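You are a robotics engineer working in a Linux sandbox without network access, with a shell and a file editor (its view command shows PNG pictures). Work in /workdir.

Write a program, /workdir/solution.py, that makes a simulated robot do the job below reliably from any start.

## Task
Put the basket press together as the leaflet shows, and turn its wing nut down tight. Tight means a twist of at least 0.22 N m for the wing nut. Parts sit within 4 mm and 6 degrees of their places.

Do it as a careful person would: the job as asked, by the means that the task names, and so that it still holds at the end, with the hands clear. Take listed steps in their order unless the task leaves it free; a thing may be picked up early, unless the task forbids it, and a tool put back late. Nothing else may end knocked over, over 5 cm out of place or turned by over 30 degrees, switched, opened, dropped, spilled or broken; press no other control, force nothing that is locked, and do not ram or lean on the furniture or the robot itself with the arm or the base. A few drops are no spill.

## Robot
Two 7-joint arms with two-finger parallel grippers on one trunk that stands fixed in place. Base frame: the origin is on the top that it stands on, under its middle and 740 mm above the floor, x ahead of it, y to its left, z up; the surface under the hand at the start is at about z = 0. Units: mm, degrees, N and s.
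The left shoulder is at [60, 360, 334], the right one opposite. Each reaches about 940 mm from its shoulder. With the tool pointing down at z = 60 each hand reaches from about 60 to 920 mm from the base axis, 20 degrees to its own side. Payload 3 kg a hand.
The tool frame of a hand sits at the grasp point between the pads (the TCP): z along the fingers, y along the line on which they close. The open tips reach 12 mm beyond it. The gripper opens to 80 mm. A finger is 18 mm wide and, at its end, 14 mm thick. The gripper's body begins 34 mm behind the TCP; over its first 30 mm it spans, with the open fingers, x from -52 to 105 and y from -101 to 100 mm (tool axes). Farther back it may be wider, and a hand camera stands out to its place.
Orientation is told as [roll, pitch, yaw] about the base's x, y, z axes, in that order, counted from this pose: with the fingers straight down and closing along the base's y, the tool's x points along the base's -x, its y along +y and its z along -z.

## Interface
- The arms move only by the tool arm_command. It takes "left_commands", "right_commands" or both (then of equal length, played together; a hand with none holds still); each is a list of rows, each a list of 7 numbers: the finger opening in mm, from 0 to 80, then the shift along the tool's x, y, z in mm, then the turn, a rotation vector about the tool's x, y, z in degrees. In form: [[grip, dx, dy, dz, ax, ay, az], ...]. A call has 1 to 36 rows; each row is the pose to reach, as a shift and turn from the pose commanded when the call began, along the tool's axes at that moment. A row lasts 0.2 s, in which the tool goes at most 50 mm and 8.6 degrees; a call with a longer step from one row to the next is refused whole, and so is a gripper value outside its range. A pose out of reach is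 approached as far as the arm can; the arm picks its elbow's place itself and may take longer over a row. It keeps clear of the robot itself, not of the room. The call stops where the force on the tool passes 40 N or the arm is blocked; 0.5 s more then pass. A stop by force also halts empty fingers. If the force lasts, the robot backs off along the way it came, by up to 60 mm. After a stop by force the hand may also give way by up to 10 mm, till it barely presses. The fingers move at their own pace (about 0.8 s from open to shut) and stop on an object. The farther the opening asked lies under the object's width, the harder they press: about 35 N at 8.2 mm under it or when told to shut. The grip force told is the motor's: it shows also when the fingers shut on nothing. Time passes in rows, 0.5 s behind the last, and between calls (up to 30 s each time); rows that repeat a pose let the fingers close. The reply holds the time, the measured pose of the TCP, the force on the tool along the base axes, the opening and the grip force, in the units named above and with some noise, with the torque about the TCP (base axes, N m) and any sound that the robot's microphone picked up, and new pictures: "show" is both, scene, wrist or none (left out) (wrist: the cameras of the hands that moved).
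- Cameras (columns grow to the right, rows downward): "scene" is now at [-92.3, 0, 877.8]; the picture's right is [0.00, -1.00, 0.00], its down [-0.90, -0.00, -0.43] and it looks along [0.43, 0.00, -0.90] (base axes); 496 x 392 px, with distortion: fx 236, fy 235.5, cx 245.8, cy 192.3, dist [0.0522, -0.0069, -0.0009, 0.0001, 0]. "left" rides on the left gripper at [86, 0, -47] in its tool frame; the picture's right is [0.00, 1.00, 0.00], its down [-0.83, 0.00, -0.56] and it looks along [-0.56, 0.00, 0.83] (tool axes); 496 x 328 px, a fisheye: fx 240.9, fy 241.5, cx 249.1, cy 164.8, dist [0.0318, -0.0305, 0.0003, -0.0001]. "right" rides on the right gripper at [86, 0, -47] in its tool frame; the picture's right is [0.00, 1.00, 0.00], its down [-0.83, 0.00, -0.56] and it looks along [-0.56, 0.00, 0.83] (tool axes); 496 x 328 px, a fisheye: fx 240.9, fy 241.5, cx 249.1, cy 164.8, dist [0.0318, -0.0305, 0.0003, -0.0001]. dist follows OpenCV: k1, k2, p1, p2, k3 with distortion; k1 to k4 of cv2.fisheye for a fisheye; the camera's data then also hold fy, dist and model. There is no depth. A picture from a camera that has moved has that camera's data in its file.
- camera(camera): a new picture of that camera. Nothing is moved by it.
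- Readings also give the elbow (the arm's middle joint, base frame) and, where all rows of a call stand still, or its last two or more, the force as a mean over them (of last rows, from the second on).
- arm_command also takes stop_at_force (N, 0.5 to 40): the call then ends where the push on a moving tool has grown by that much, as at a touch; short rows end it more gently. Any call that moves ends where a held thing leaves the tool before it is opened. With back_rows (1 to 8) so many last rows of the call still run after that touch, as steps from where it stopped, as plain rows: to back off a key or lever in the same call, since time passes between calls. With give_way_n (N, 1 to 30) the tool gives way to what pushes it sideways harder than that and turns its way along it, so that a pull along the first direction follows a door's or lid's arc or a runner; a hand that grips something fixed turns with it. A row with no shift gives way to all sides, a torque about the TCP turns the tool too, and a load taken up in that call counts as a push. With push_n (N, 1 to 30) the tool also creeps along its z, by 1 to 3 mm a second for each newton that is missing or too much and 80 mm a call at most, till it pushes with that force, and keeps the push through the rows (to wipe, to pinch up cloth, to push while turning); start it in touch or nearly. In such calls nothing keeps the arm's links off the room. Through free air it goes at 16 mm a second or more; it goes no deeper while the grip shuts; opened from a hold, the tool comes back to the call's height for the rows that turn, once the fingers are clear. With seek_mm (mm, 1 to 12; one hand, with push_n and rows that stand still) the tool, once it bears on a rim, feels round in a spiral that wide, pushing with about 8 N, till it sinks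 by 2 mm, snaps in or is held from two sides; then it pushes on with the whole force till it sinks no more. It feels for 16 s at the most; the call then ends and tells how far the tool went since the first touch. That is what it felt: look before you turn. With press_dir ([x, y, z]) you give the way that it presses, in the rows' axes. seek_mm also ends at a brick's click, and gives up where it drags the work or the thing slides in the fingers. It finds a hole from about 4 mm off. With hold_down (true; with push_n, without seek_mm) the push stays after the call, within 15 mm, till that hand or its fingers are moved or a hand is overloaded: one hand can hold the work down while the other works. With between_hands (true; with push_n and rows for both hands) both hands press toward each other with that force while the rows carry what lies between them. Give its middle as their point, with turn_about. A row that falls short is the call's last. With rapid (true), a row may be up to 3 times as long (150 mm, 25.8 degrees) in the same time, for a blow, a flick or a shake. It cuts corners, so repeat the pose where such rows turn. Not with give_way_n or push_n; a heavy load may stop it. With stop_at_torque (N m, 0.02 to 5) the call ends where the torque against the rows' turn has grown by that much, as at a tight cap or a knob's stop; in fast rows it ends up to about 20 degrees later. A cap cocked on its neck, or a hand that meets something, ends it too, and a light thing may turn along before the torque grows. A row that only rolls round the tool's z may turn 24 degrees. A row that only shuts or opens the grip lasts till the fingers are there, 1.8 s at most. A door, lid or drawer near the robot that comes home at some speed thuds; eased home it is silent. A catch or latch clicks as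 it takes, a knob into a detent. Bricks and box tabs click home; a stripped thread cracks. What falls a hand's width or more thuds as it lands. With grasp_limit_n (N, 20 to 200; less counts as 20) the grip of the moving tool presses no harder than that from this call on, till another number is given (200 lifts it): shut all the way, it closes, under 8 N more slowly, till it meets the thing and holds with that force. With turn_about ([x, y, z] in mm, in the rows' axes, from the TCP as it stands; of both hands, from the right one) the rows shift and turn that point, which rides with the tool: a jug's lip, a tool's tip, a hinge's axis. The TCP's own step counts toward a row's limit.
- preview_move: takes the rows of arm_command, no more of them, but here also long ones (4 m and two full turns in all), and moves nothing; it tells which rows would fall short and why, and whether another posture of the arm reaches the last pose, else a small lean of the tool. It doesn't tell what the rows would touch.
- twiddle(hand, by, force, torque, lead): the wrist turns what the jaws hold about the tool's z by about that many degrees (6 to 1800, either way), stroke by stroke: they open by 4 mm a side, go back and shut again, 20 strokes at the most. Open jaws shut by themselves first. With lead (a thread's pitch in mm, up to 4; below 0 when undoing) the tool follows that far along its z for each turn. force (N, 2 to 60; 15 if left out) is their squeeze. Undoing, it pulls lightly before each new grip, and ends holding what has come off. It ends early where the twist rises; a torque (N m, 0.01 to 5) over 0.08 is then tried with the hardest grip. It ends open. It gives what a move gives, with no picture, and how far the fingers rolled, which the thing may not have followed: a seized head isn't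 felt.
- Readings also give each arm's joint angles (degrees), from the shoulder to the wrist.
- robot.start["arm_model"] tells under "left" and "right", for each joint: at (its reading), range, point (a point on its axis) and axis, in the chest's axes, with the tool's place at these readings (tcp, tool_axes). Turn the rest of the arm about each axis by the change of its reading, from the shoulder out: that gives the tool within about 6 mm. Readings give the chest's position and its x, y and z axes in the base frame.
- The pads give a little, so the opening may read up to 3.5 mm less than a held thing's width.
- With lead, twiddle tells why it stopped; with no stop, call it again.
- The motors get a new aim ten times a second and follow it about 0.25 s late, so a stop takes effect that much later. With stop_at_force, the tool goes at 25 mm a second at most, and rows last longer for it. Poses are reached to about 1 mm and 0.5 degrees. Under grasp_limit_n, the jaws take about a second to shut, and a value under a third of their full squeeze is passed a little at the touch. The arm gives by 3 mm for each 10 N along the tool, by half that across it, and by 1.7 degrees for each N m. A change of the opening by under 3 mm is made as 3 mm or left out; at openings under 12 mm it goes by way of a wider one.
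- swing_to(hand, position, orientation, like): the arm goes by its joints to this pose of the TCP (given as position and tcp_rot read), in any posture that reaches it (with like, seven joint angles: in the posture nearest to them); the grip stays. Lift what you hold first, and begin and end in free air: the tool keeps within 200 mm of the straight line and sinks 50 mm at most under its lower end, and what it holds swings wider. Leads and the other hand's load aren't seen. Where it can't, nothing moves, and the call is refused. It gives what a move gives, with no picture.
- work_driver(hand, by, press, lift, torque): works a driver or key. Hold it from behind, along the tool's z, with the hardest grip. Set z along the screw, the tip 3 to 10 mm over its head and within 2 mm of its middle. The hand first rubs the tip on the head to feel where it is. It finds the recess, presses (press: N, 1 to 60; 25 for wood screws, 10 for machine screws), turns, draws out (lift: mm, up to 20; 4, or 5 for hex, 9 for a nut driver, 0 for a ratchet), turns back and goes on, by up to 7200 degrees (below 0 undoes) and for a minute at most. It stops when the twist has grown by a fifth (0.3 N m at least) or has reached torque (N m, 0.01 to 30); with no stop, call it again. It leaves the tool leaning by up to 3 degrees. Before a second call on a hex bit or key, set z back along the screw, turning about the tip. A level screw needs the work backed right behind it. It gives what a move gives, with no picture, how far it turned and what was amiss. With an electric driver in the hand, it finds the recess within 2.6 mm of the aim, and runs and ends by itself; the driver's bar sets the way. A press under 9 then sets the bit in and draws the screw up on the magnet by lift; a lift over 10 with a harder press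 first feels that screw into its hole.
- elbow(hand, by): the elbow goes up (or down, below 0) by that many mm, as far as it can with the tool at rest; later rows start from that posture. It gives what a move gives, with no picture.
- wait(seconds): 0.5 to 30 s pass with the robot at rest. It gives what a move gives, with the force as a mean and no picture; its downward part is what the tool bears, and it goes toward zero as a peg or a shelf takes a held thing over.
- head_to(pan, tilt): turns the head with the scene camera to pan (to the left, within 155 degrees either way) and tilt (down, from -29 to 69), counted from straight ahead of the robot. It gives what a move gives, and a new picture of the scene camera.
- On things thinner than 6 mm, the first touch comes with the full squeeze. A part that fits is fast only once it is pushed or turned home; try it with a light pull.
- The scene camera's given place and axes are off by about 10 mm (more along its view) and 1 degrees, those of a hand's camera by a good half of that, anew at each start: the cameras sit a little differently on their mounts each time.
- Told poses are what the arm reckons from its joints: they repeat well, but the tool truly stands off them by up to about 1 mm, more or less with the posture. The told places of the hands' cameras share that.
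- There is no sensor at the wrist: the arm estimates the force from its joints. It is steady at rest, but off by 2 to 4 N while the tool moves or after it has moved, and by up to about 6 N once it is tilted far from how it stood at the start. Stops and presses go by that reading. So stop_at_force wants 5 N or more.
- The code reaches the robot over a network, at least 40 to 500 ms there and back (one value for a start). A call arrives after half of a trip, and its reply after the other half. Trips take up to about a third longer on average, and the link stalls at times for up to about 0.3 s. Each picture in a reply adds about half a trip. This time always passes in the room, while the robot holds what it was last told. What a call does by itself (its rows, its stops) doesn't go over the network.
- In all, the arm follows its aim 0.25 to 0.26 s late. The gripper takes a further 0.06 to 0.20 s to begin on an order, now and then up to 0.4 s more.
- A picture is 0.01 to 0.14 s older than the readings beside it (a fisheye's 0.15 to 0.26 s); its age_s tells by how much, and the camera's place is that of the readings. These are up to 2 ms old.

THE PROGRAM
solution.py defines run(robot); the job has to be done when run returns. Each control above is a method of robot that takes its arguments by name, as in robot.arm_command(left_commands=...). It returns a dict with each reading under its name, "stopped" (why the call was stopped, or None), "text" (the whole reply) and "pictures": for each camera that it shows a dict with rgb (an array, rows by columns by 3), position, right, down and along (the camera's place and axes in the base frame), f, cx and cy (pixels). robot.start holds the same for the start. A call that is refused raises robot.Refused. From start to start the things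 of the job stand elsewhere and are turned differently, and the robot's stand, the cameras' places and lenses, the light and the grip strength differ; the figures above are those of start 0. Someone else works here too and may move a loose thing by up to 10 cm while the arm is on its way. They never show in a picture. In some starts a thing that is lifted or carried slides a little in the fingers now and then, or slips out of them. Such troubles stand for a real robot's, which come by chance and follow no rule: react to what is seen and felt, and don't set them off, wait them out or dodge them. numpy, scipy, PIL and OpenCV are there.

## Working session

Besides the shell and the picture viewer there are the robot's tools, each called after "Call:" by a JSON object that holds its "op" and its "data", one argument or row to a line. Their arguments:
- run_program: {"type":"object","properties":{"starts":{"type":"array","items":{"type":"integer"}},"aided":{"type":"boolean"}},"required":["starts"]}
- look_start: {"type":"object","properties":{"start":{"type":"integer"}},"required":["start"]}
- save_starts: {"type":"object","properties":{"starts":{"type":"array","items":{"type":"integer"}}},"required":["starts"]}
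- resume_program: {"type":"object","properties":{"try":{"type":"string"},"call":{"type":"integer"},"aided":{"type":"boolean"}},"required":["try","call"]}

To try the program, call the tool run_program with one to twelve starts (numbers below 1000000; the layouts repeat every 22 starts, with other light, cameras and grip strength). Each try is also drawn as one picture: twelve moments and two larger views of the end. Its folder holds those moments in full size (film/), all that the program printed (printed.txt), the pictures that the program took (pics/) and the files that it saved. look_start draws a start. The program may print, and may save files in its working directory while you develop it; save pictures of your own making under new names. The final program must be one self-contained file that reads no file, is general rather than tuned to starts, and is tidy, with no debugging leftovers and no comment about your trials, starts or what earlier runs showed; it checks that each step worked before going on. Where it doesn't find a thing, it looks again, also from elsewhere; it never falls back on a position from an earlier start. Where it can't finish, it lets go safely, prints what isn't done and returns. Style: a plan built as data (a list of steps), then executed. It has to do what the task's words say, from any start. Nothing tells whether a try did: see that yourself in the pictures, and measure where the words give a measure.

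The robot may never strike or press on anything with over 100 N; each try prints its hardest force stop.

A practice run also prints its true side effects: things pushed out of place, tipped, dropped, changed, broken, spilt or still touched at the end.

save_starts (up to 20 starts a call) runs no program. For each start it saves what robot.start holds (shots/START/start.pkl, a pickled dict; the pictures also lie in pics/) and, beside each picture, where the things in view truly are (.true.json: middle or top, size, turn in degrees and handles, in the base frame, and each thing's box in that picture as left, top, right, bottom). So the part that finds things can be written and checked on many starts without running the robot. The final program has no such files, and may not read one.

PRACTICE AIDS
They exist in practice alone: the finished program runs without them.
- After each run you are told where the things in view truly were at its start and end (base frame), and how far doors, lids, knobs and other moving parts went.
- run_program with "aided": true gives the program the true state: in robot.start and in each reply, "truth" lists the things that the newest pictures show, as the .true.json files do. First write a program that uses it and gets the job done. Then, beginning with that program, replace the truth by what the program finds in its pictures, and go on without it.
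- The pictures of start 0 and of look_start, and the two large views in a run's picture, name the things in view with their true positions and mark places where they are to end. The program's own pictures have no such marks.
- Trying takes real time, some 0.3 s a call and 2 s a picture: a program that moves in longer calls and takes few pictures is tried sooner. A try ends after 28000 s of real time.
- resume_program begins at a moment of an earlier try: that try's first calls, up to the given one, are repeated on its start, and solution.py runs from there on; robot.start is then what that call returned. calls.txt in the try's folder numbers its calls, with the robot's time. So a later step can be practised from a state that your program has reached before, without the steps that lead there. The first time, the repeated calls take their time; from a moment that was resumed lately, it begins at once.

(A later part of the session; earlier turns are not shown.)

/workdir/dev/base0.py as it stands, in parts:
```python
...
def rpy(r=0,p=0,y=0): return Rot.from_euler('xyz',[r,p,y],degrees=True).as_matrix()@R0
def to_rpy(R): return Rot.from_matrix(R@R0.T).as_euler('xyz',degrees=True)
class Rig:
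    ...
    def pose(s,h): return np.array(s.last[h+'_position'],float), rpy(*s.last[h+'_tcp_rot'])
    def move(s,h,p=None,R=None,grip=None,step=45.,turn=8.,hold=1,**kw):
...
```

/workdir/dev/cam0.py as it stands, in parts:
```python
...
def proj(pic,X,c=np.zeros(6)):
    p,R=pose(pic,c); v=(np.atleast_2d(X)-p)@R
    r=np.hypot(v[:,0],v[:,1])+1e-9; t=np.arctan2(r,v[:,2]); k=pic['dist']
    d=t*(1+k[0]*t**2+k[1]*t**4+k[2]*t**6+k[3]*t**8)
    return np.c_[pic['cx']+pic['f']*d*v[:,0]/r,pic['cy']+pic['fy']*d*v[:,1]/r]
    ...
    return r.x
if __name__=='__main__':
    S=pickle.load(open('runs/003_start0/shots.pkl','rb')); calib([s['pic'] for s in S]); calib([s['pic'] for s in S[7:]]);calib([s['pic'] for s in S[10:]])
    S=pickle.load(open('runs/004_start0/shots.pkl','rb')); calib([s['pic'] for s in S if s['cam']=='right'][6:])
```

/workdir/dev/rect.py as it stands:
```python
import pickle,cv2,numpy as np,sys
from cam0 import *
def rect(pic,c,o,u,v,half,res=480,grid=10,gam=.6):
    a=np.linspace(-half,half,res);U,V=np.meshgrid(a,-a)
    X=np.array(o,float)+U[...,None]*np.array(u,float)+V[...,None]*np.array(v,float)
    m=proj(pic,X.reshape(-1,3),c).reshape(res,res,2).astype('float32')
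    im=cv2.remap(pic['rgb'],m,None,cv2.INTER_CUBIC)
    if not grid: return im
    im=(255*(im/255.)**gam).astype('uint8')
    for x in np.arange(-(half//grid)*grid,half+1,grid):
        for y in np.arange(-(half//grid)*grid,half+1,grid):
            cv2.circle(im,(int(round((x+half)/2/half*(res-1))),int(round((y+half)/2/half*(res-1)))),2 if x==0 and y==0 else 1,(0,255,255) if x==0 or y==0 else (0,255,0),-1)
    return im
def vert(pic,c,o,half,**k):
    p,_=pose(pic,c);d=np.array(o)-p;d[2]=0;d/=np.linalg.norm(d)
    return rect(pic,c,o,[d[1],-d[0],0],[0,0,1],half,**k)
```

View /tmp/m1.png

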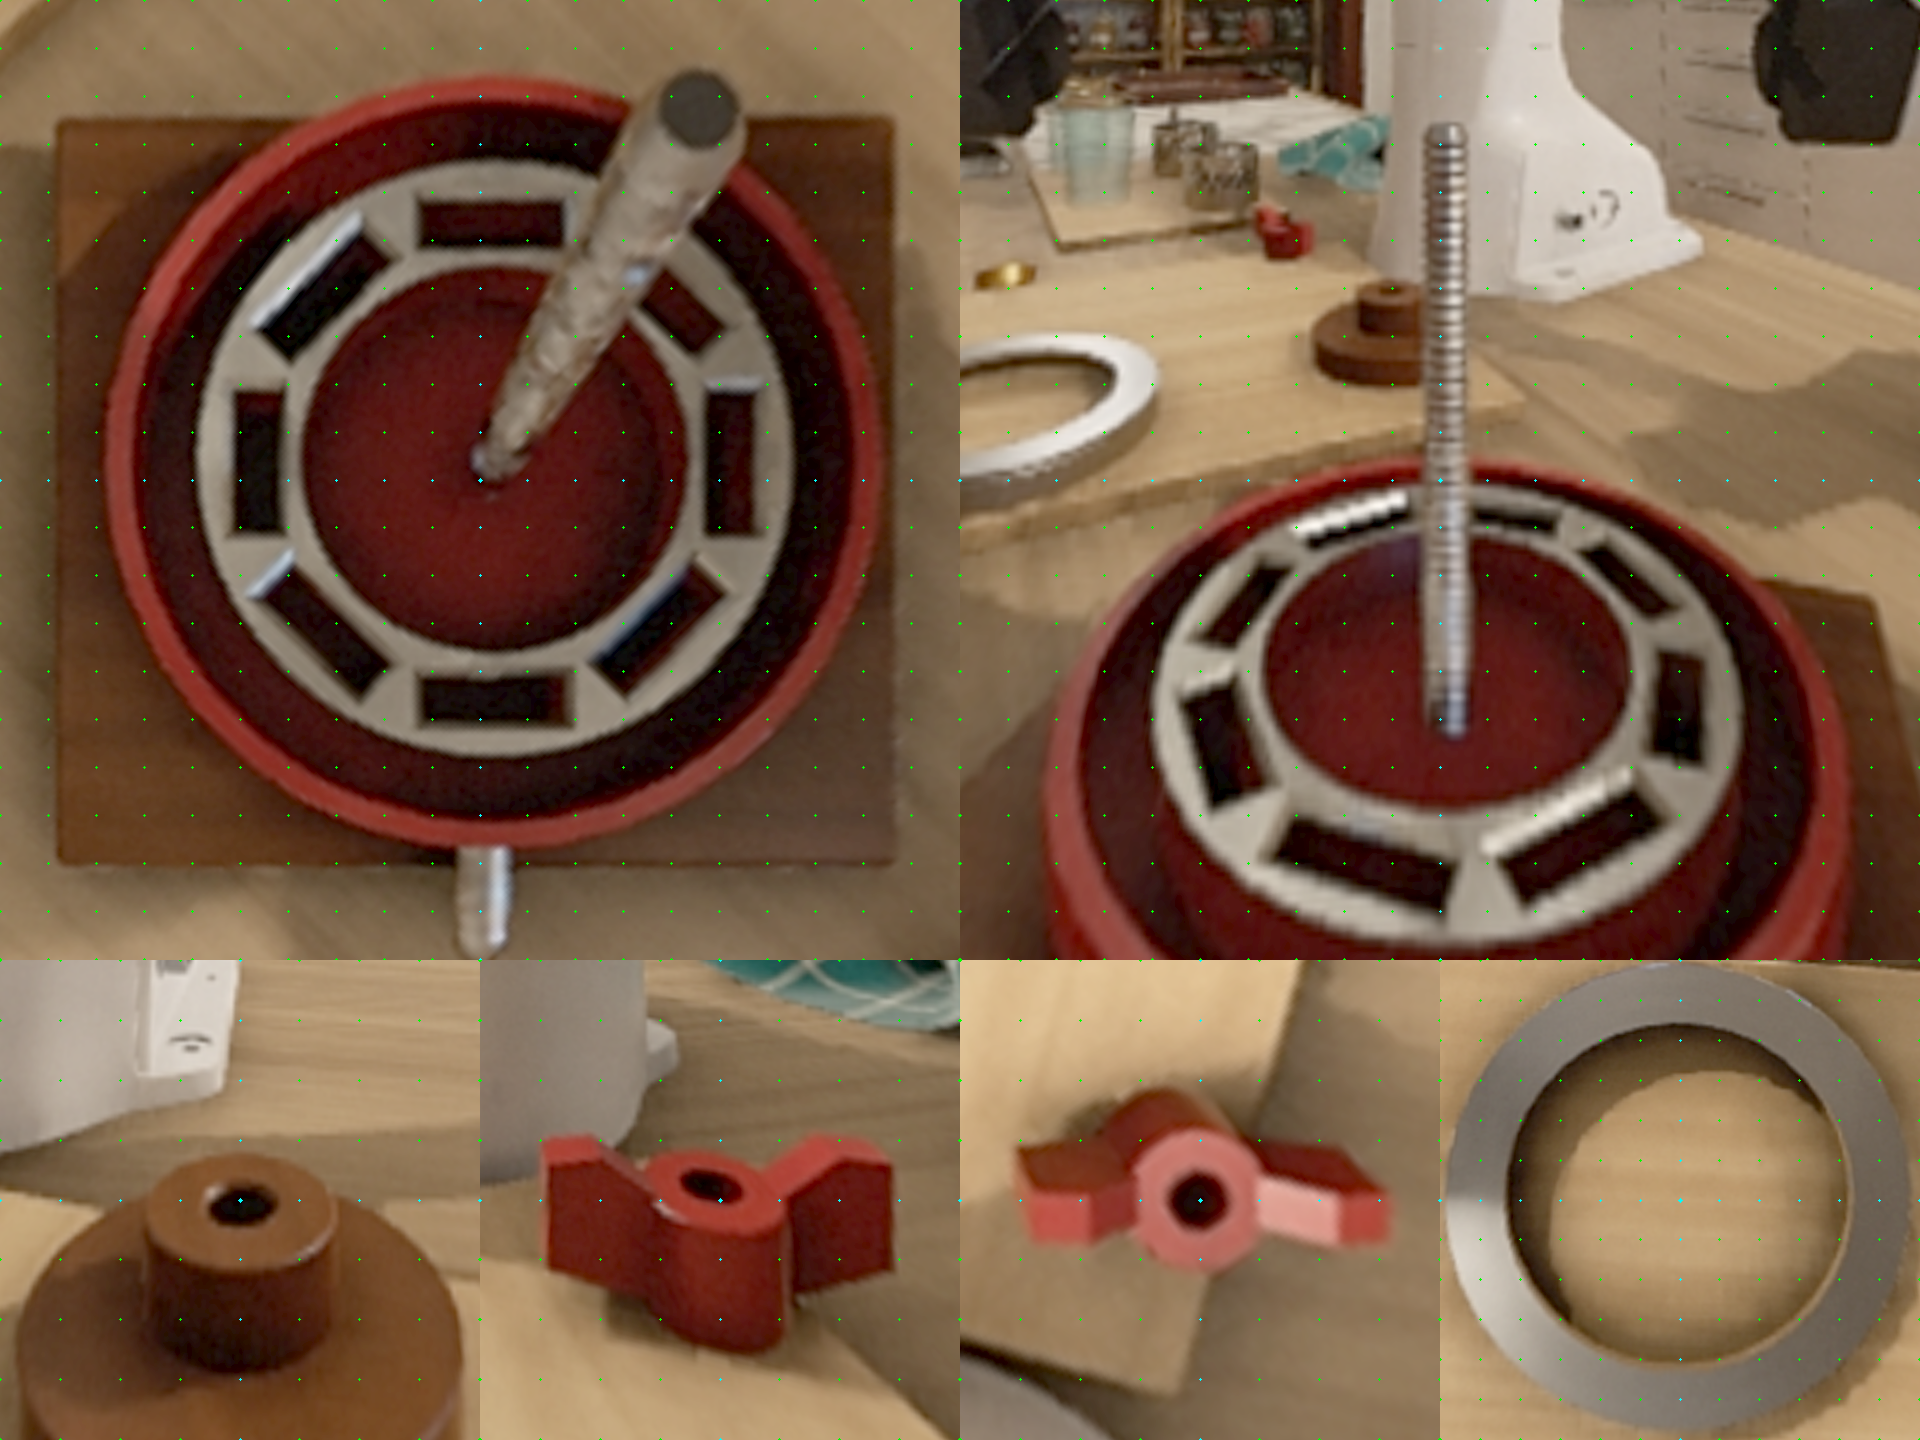

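```bash
mkdir -p /workdir/src; cd /workdir; cat > /tmp/c.py <<'E'
import sys; sys.path.insert(0,'dev')
from rect import *
S=[s for s in pickle.load(open('runs/004_start0/shots.pkl','rb')) if s['tag'].startswith('own')]
c=np.array([-5.07,-0.65,4.27,-0.2,0.38,-0.12])
sys.path.insert(0,'dev'); from base0 import rpy
ims=[]
S1=pickle.load(open('runs/003_start0/shots.pkl','rb'))
for s in (S1[5],S[2],S[4]):
    p=np.array(s['read']['left_position']);R=rpy(*s['read']['left_tcp_rot']);w=s['read']['left_gripper_width']
    pic=s['pic'];print(w,R.T@(pic['position']-p),R.T@pic['along'],R.T@pic['right'])
    for sg in (-1,1):
        ims.append(rect(pic,c,p+R@[8.75,sg*(w/2+10),0],R[:,1],-R[:,2],25,res=500,grid=5,gam=.5))
cv2.imwrite('/tmp/m1.png',np.vstack([np.hstack(ims[0::2]),np.hstack(ims[1::2])])[...,::-1])
E
python3 /tmp/c.py
cat > dev/dims.py <<'E'
from rect import *
S=[s['pic'] for s in pickle.load(open('runs/005_start0/shots.pkl','rb'))]
S0=[s['pic'] for s in pickle.load(open('runs/003_start0/shots.pkl','rb'))]
c=np.array([-5.07,-0.65,4.27,-0.2,0.38,-0.12])
def fit(name,gen,x,V,Ls=(4,2.5,2,1.5,1.5)):
    x=np.array(x,float)
    for L in Ls:
        obs=[]
        for p in V:
            P,T=gen(x,p);a=proj(p,P,c);t=proj(p,P+T*.1,c)-a;t/=np.linalg.norm(t,axis=1)[:,None];n=np.c_[-t[:,1],t[:,0]]
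            s=np.arange(-L-.5,L+.51,.125)
            pr=cv2.remap(cv2.GaussianBlur(p['rgb'].astype('float32'),(0,0),.6),(a[:,None]+n[:,None]*s[None,:,None]).astype('float32'),None,cv2.INTER_CUBIC)
            g=np.linalg.norm(pr[:,8:]-pr[:,:-8],axis=2);k=g.argmax(1);ok=(k>0)&(k<g.shape[1]-1)&(g.max(1)>6)
            obs.append((p,a+n*s[4:-4][k][:,None],n,ok))
        r=least_squares(lambda x:np.concatenate([((proj(p,gen(x,p)[0],c)-b)*n).sum(1)[ok] for p,b,n,ok in obs]),x,loss='cauchy',f_scale=.4);x=r.x
    print(name,x,len(r.fun),np.median(abs(r.fun)).round(2));return x
a=np.linspace(0,2*np.pi,90,endpoint=False)
circ=lambda x,p:(np.c_[x[0]+x[3]*np.cos(a),x[1]+x[3]*np.sin(a),a*0+x[2]],np.c_[-np.sin(a),np.cos(a),a*0])
def rectg(cx,cy,hx,hy,n):
    s=np.linspace(-.75,.75,n);o=np.ones(n)
    return np.r_[np.c_[cx+s*hx,cy+o*hy],np.c_[cx+s*hx,cy-o*hy],np.c_[cx+o*hx,cy+s*hy],np.c_[cx-o*hx,cy+s*hy]],np.repeat([[1,0],[1,0],[0,1],[0,1]],n,0)
def place(P,T,x,y,z,yaw):
    t=np.radians(yaw);R=np.array([[np.cos(t),np.sin(t)],[-np.sin(t),np.cos(t)]]);return np.c_[P@R+[x,y],np.full(len(P),z)],np.c_[T@R,np.zeros(len(P))]
def slots(x,p):
    o=[place(*rectg(x[4],0,x[5],x[6],6),*x[:3],x[3]+45*k) for k in range(8)];return np.vstack([q[0] for q in o]),np.vstack([q[1] for q in o])
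if __name__=='__main__':
    V=[S[3],S[4],S[6]]+S0[10:]
    fit('ring out',circ,[273.5,-17.3,46,59],V);fit('ring in',circ,[273.5,-17.3,46,38],V)
    fit('tray in',circ,[273.5,-17.3,42,71],V);fit('tray out',circ,[273.5,-17.3,42,76.5],V)
    fit('slots',slots,[273.5,-17.3,44,134,46.5,5,14.5],V)
    fit('plank',lambda x,p:place(*rectg(0,0,x[4],x[5],30),*x[:4]),[273.5,-17.3,18,134,95,85],[S[3],S[6]]+S0[10:])
    fit('tip',circ,[273.5,-17.3,154,3.5],[S[3],S[5],S[6]]+S0[10:],(2,2,1.5,1.5))
    fit('hoop in',circ,[347,-240,24,42.5],[S[9]]+S0[10:]);fit('hoop out',circ,[347,-240,24,59],[S[9]]+S0[10:],(2,1.5))
    fit('hub',circ,[185,-229,40,15],[S[7],S[8]]+S0[10:13],(2,1.5));fit('disc',circ,[185,-229,24,36],[S[7],S[8]]+S0[10:13],(2,1.5));fit('hole',circ,[185,-229,40,5.5],[S[7],S[8]]+S0[10:13],(2,1.5))
E
PYTHONPATH=dev python3 dev/dims.py
```

```text
80.1 [ 86.55   0.24 -47.42] [-0.56 -0.    0.83] [-0.  1.  0.]
39.8 [ 86.52   0.5  -47.15] [-0.56  0.    0.83] [ 0.  1. -0.]
9.5 [ 86.52   0.5  -47.25] [-0.56  0.    0.83] [ 0.  1. -0.]Traceback (most recent call last):
  File "/workdir/dev/dims.py", line 1, in <module>
    from rect import *
  File "/workdir/dev/rect.py", line 1, in <module>
    import pickle,cv2,numpy as np,sys
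ModuleNotFoundError: No module named 'cv2'
```

View /tmp/m1.png

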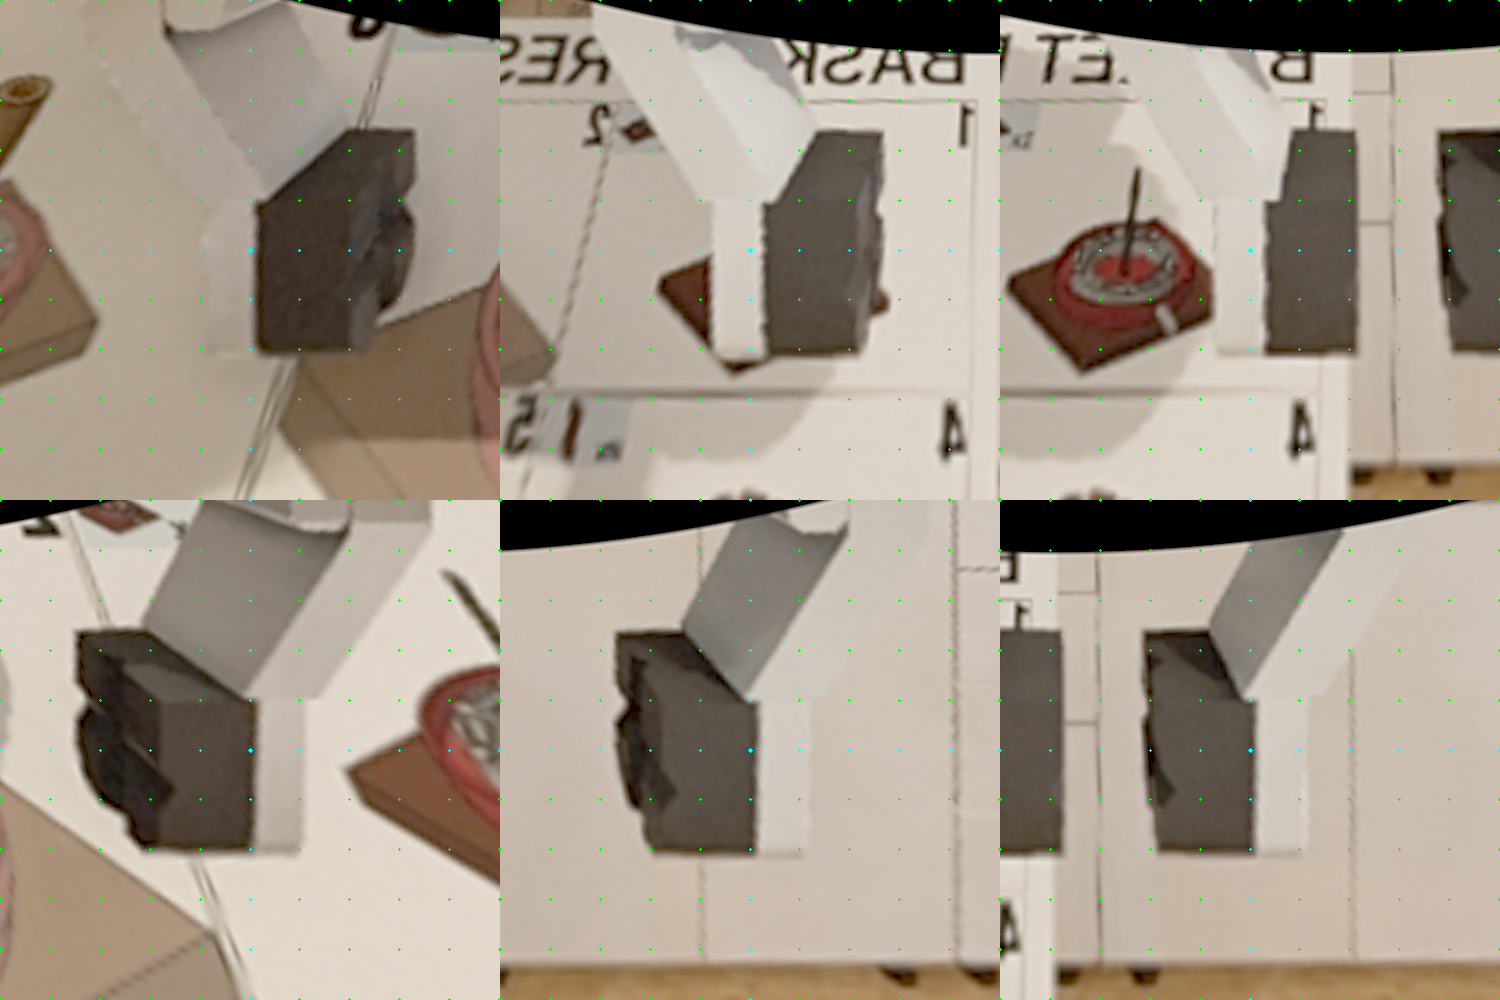

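```bash
cd /workdir; python3 dev/dims.py; grep -v "^left_\|^right_" runs/005_start0/printed.txt | head -3; cat dev/base0.py > solution.py; cat >> solution.py <<'E'
def run(robot):
    g=Rig(robot)
    def pv(h,p,R,via=None):
        p0,Ra=g.pose(h);rows=[]
        for q in ([via] if via else [])+[p]:
            rows.append([80.,*map(float,Ra.T@(np.array(q)-p0)),*map(float,Rot.from_matrix(Ra.T@R).as_rotvec(degrees=True))])
        r=robot.preview_move(**{h+'_commands':rows}); print(p,to_rpy(R).round(),{k:v for k,v in r.items() if k=='text'}); return r
    g.move('right',[400,-700,450])
    r=pv('left',[181,-391,22],rpy(0,0,-170),[250,-300,300]); print(r.keys())
    pv('left',[181,-391,22],rpy(0,0,-78),[250,-300,300])
    pv('left',[177,-328,14],rpy(0,0,-170),[250,-300,300])
    pv('left',[205,-353,22],rpy(0,0,-170),[250,-300,300])
    pv('left',[260,367,99],rpy(0,0,-90))
    pv('left',[310,367,99],rpy(0,0,-90))
    pv('left',[310,367,99],rpy(0,0,90))
    pv('left',[181,23,125],rpy(0,0,-90))
    pv('left',[181,23,125],rpy(0,0,0))
    pv('right',[181,-391,28],rpy(0,50,0),[400,-360,300])
    pv('right',[181,-391,28],rpy(0,40,0),[400,-360,300])
    pv('right',[172,-363,18],rpy(0,50,20),[400,-360,300])
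    pv('right',[167,-496,18],rpy(0,35,-51),[400,-400,300])
    r=robot.swing_to(hand='right',position=[400,-360,200],orientation=[0,30,0],like=[0,0,0,150,0,60,0]); print(r['text'])
    g.last=r
    r=g.move('right',[190,-360,80],rpy(0,50,0),step=20); print(r['text'])
    r=g.move('right',[150,-360,80],rpy(0,50,0),step=5); print(r['text'][-600:])
E
```

```text
ring out [272.38 -16.87  45.63  58.11] 612 0.14
ring in [272.39 -16.93  45.41  38.29] 599 0.14
tray in [272.43 -16.88  43.67  71.62] 612 0.15
tray out [272.42 -16.84  43.25  76.77] 591 0.23
slots [272.26 -16.74  43.39 134.06  47.02   5.07  14.66] 1257 0.34
plank [272.34 -16.95  18.2  133.99  94.41  84.43] 599 0.22
tip [272.53 -16.86 154.05   3.42] 538 0.34
hoop in [ 346.18 -238.96   22.25   43.22] 414 0.37
hoop out [ 346.46 -239.36   23.52   58.48] 397 0.3
hub [ 184.26 -228.55   38.85   16.04] 410 0.24
disc [ 184.6  -228.51   22.73   35.93] 409 0.26
hole [ 184.4  -228.07   38.96    5.69] 443 0.25
stave [380. 186. 154.] [380.0, 186.9, 153.3] [27.7, -8.9, 2.9, 159.0, -14.2, 35.7, -47.5]
stave [379. 193. 154.] [379.2, 193.7, 154.3] [14.7, -10.4, 13.2, 160.2, 7.9, 34.5, 20.8]
stave [385. 189. 154.] [385.2, 188.0, 154.3] [19.9, -6.7, 8.9, 155.1, -1.8, 41.4, -9.9]
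```

Call:
{"op": "run_program", "data": {
  "starts": [0],
  "aided": true
}}

```text
start 0: the program ran to its end; ended at 17 s after 17 calls; force stops 0; side effects: none; picture: runs/006_start0/film.png
truly, at the start (base frame, mm): basket press middle [281.0, -10.0, 77.0], turned 134.0 degrees; oak stave middle [380.0, 367.0, 53.0], turned -90.0 degrees; oak stave middle [380.0, 309.0, 53.0], turned -90.0 degrees; oak stave middle [380.0, 251.0, 53.0], turned -90.0 degrees; oak stave middle [380.0, 193.0, 53.0], turned -90.0 degrees; oak stave middle [260.0, 367.0, 53.0], turned -90.0 degrees; oak stave middle [260.0, 309.0, 53.0], turned -90.0 degrees; oak stave middle [260.0, 251.0, 53.0], turned -90.0 degrees; oak stave middle [260.0, 193.0, 53.0], turned -90.0 degrees; pressing plate middle [185.0, -229.0, 25.0], turned 25.0 degrees; steel hoop middle [347.0, -240.0, 17.0], turned 12.0 degrees; pressing block middle [414.0, -415.0, 45.0], turned 100.0 degrees; brass collar middle [335.0, -427.0, 11.0], turned -177.0 degrees; wing nut middle [181.0, -391.0, 24.0], turned -78.0 degrees; press leaflet middle [562.0, -18.0, 133.0], turned -89.0 degrees; fittings board middle [289.0, -295.0, 5.0], turned -94.0 degrees
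truly, at the end (base frame, mm): basket press middle [281.0, -10.0, 77.0], turned 134.0 degrees; oak stave middle [380.0, 367.0, 53.0], turned -90.0 degrees; oak stave middle [380.0, 309.0, 53.0], turned -90.0 degrees; oak stave middle [380.0, 251.0, 53.0], turned -90.0 degrees; oak stave middle [380.0, 193.0, 53.0], turned -90.0 degrees; oak stave middle [260.0, 367.0, 53.0], turned -90.0 degrees; oak stave middle [260.0, 309.0, 53.0], turned -90.0 degrees; oak stave middle [260.0, 251.0, 53.0], turned -90.0 degrees; oak stave middle [260.0, 193.0, 53.0], turned -90.0 degrees; pressing plate middle [185.0, -229.0, 25.0], turned 25.0 degrees; steel hoop middle [347.0, -240.0, 17.0], turned 12.0 degrees; wing nut middle [181.0, -391.0, 24.0], turned -78.0 degrees; fittings board middle [289.0, -295.0, 5.0], turned -94.0 degrees; glass holder middle [178.0, -558.0, 38.0], turned -90.0 degrees; gilt-rimmed glass middle [262.0, -585.0, 51.0], turned -90.0 degrees; glass board middle [220.0, -620.0, 5.0], turned -90.0 degrees
 with the tool turned by [0.0, 15.0, 0.0] degrees about the base axes)"}
[172, -363, 18] [-0. 50. 20.] {'text': "right hand would fall short: row 2 (row 2: the arm would meet the robot's body; short by 26.0 mm and 0.0 degrees; no clear posture reaches the last pose from here; it does with the tool turned by [-5.0, 14.0, 0.0] degrees about the base axes)"}
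[167, -496, 18] [  0.  35. -51.] {'text': 'every row is in reach'}
clock: 10.9
left_position: [649.5, 218.3, 330.8]
left_tcp_rot: [0.0, 0.0, 0.1]
left_force: [0.4, 0.3, -0.1]
left_ft_torque: [-0.18, 0.2, 0.22]
left_gripper_width: 80.1
left_grasp_force: 0.2
left_joint angles: [9.4, 10.1, 4.4, 105.7, -0.8, 64.2, 14.2]
left_elbow: [194.1, 331.9, 631.0]
right_position: [400.1, -359.5, 199.4]
right_tcp_rot: [0.0, 29.9, 0.1]
right_force: [-0.2, -1.0, -2.3]
right_ft_torque: [0.03, 0.08, 0.03]
right_gripper_width: 80.1
right_grasp_force: 0.0
right_joint angles: [5.0, -5.6, -4.9, 144.3, -0.4, 71.3, 0.4]
right_elbow: [111.1, -362.9, 656.8]
chest position: [-0.0, -0.0, 333.9]
chest axes: [[1.0, 0.0001, -0.0001], [-0.0001, 1.0, 0.0], [0.0001, 0.0, 1.0]]
head pan, tilt: [0.1, 64.6]
clock: 14.6
left_position: [649.5, 218.3, 330.8]
left_tcp_rot: [0.0, 0.0, 0.1]
left_force: [0.3, 0.4, 0.0]
left_ft_torque: [-0.19, 0.19, 0.22]
left_gripper_width: 80.1
left_grasp_force: 0.1
left_joint angles: [9.4, 10.1, 4.4, 105.7, -0.8, 64.2, 14.2]
left_elbow: [194.1, 331.3, 631.1]
right_position: [189.5, -360.6, 81.2]
right_tcp_rot: [-0.2, 49.8, 0.0]
right_force: [-1.0, -0.4, -1.6]
right_ft_torque: [0.01, -0.1, 0.07]
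right_gripper_width: 80.1
right_grasp_force: 0.0
right_joint angles: [4.7, 1.2, -4.7, 169.8, -0.1, 58.8, 0.0]
right_elbow: [149.1, -359.0, 648.1]
right joints allow a turn about the tool's z of: [40.0, -30.0]
chest position: [-0.0, -0.1, 333.9]
chest axes: [[1.0, 0.0, 0.0], [0.0, 1.0, 0.0], [0.0, 0.0, 1.0]]
head pan, tilt: [0.1, 64.6]
 [171.3, -359.5, 80.9]
right_tcp_rot: [-0.2, 50.3, -0.1]
right_force: [-0.1, 0.1, -2.4]
right_ft_torque: [0.08, -0.1, 0.07]
right_gripper_width: 80.1
right_grasp_force: 0.1
right_joint angles: [4.8, -0.2, -4.5, 172.5, 0.0, 58.0, 0.2]
right_elbow: [140.9, -360.1, 650.0]
right hand out of reach, approached as far as the arm can: row 5 (row 5: the arm would meet the robot's body; short by 6.0 mm and 0.0 degrees)
right joints allow a turn about the tool's z of: [0.0, 0.0]
chest position: [-0.0, -0.1, 333.9]
chest axes: [[1.0, 0.0, 0.0], [0.0, 1.0, 0.0], [0.0, 0.0, 1.0]]
head pan, tilt: [0.1, 64.6]
```

```bash
cd /workdir; grep -v "^left_\|^chest\|^head\|force\|torque" runs/006_start0/printed.txt | cut -c1-700
```

```text
[181, -391, 22] [   0.    0. -170.] {'text': 'left hand would fall short: row 2 (row 2: the arm would meet the other arm; short by 193.0 mm and 0.0 degrees; no clear posture reaches the last pose from here)'}
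dict_keys(['stopped', 'text', 'left hand would fall short', 'truth', 'pictures'])
[181, -391, 22] [  0.   0. -78.] {'text': 'left hand would fall short: row 2 (row 2: the arm would meet the other arm; short by 262.0 mm and 0.0 degrees; no clear posture reaches the last pose from here)'}
[177, -328, 14] [   0.    0. -170.] {'text': 'left hand would fall short: row 2 (row 2: the arm would meet the other arm; short by 159.0 mm and 0.0 degrees; no clear posture reaches the last pose from here)'}
[205, -353, 22] [   0.    0. -170.] {'text': 'left hand would fall short: row 2 (row 2: the arm would meet the other arm; short by 142.0 mm and 0.0 degrees; no clear posture reaches the last pose from here; it does with the tool turned by [-3.0, 15.0, 0.0] degrees about the base axes)'}
[260, 367, 99] [  0.   0. -90.] {'text': "left hand would fall short: row 1 (row 1: the arm would meet the robot's body; short by 94.0 mm and 17.0 degrees; no clear posture reaches the last pose from here; it does with the tool turned by [0.0, 15.0, 0.0] degrees about the base axes)"}
[310, 367, 99] [  0.   0. -90.] {'text': "left hand would fall short: row 1 (row 1: the arm would meet the robot's body; short by 11.0 mm and 2.0 degrees; another posture of the arm reaches the last pose)"}
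[310, 367, 99] [ 0.  0. 90.] {'text': "left hand would fall short: row 1 (row 1: the arm would meet the robot's body; short by 11.0 mm and 2.0 degrees; another posture of the arm reaches the last pose)"}
[181, 23, 125] [  0.   0. -90.] {'text': 'every row is in reach'}
[181, 23, 125] [0. 0. 0.] {'text': 'every row is in reach'}
[181, -391, 28] [ 0. 50.  0.] {'text': 'every row is in reach'}
[181, -391, 28] [ 0. 40.  0.] {'text': "right hand would fall short: row 2 (row 2: the arm would meet the robot's body; short by 31.0 mm and 0.0 degrees; no clear posture reaches the last pose from here; it does with the tool turned by [0.0, 15.0, 0.0] degrees about the base axes)"}
[172, -363, 18] [-0. 50. 20.] {'text': "right hand would fall short: row 2 (row 2: the arm would meet the robot's body; short by 26.0 mm and 0.0 degrees; no clear posture reaches the last pose from here; it does with the tool turned by [-5.0, 14.0, 0.0] degrees about the base axes)"}
[167, -496, 18] [  0.  35. -51.] {'text': 'every row is in reach'}
clock: 10.9
right_position: [400.1, -359.5, 199.4]
right_tcp_rot: [0.0, 29.9, 0.1]
right_gripper_width: 80.1
right_joint angles: [5.0, -5.6, -4.9, 144.3, -0.4, 71.3, 0.4]
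right_elbow: [111.1, -362.9, 656.8]
clock: 14.6
right_position: [189.5, -360.6, 81.2]
right_tcp_rot: [-0.2, 49.8, 0.0]
right_gripper_width: 80.1
right_joint angles: [4.7, 1.2, -4.7, 169.8, -0.1, 58.8, 0.0]
right_elbow: [149.1, -359.0, 648.1]
right joints allow a turn about the tool's z of: [40.0, -30.0]
 [171.3, -359.5, 80.9]
right_tcp_rot: [-0.2, 50.3, -0.1]
right_gripper_width: 80.1
right_joint angles: [4.8, -0.2, -4.5, 172.5, 0.0, 58.0, 0.2]
right_elbow: [140.9, -360.1, 650.0]
right hand out of reach, approached as far as the arm can: row 5 (row 5: the arm would meet the robot's body; short by 6.0 mm and 0.0 degrees)
right joints allow a turn about the tool's z of: [0.0, 0.0]
```

```bash
cd /workdir; cat > /tmp/c.py <<'E'
import sys; sys.path.insert(0,'dev')
from rect import *
from base0 import rpy
S=[s for s in pickle.load(open('runs/004_start0/shots.pkl','rb'))]
c=np.array([-2.6,3.1,4.3,1.0,-.3,-.28])
s=S[4];p=np.array(s['read']['left_position']);R=rpy(*s['read']['left_tcp_rot'])
A=rect(s['pic'],c,p+R@[0,0,-100],-R[:,0],-R[:,2],130,res=640,grid=10,gam=.8)
s=S[0];p=np.array(s['read']['left_position']);R=rpy(*s['read']['left_tcp_rot'])
B=rect(s['pic'],c,p+R@[0,0,-100],-R[:,1],-R[:,2],130,res=640,grid=10,gam=.8)
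S5=[s['pic'] for s in pickle.load(open('runs/005_start0/shots.pkl','rb'))]
C=rect(S5[4],np.array([-5.07,-0.65,4.27,-0.2,0.38,-0.12]),[60,-360,100],[-1,0,0],[0,0,1],160,res=640,grid=20,gam=1)
cv2.imwrite('/tmp/m1.png',np.hstack([A,B,C])[...,::-1])
S0=[s['pic'] for s in pickle.load(open('runs/003_start0/shots.pkl','rb'))]
cl=np.array([-5.07,-0.65,4.27,-0.2,0.38,-0.12])
cv2.imwrite('/tmp/m2.png',np.hstack([rect(S0[12],cl,[0,0,0],[1,0,0],[0,1,0],160,res=480,grid=20),rect(S5[7],cl,[0,0,200],[1,0,0],[0,0,1],240,res=480,grid=40),rect(S[-1]['pic'],c,[0,0,200],[1,0,0],[0,0,1],240,res=480,grid=40)])[...,::-1])
E
python3 /tmp/c.py
```

```text
(no output)
```

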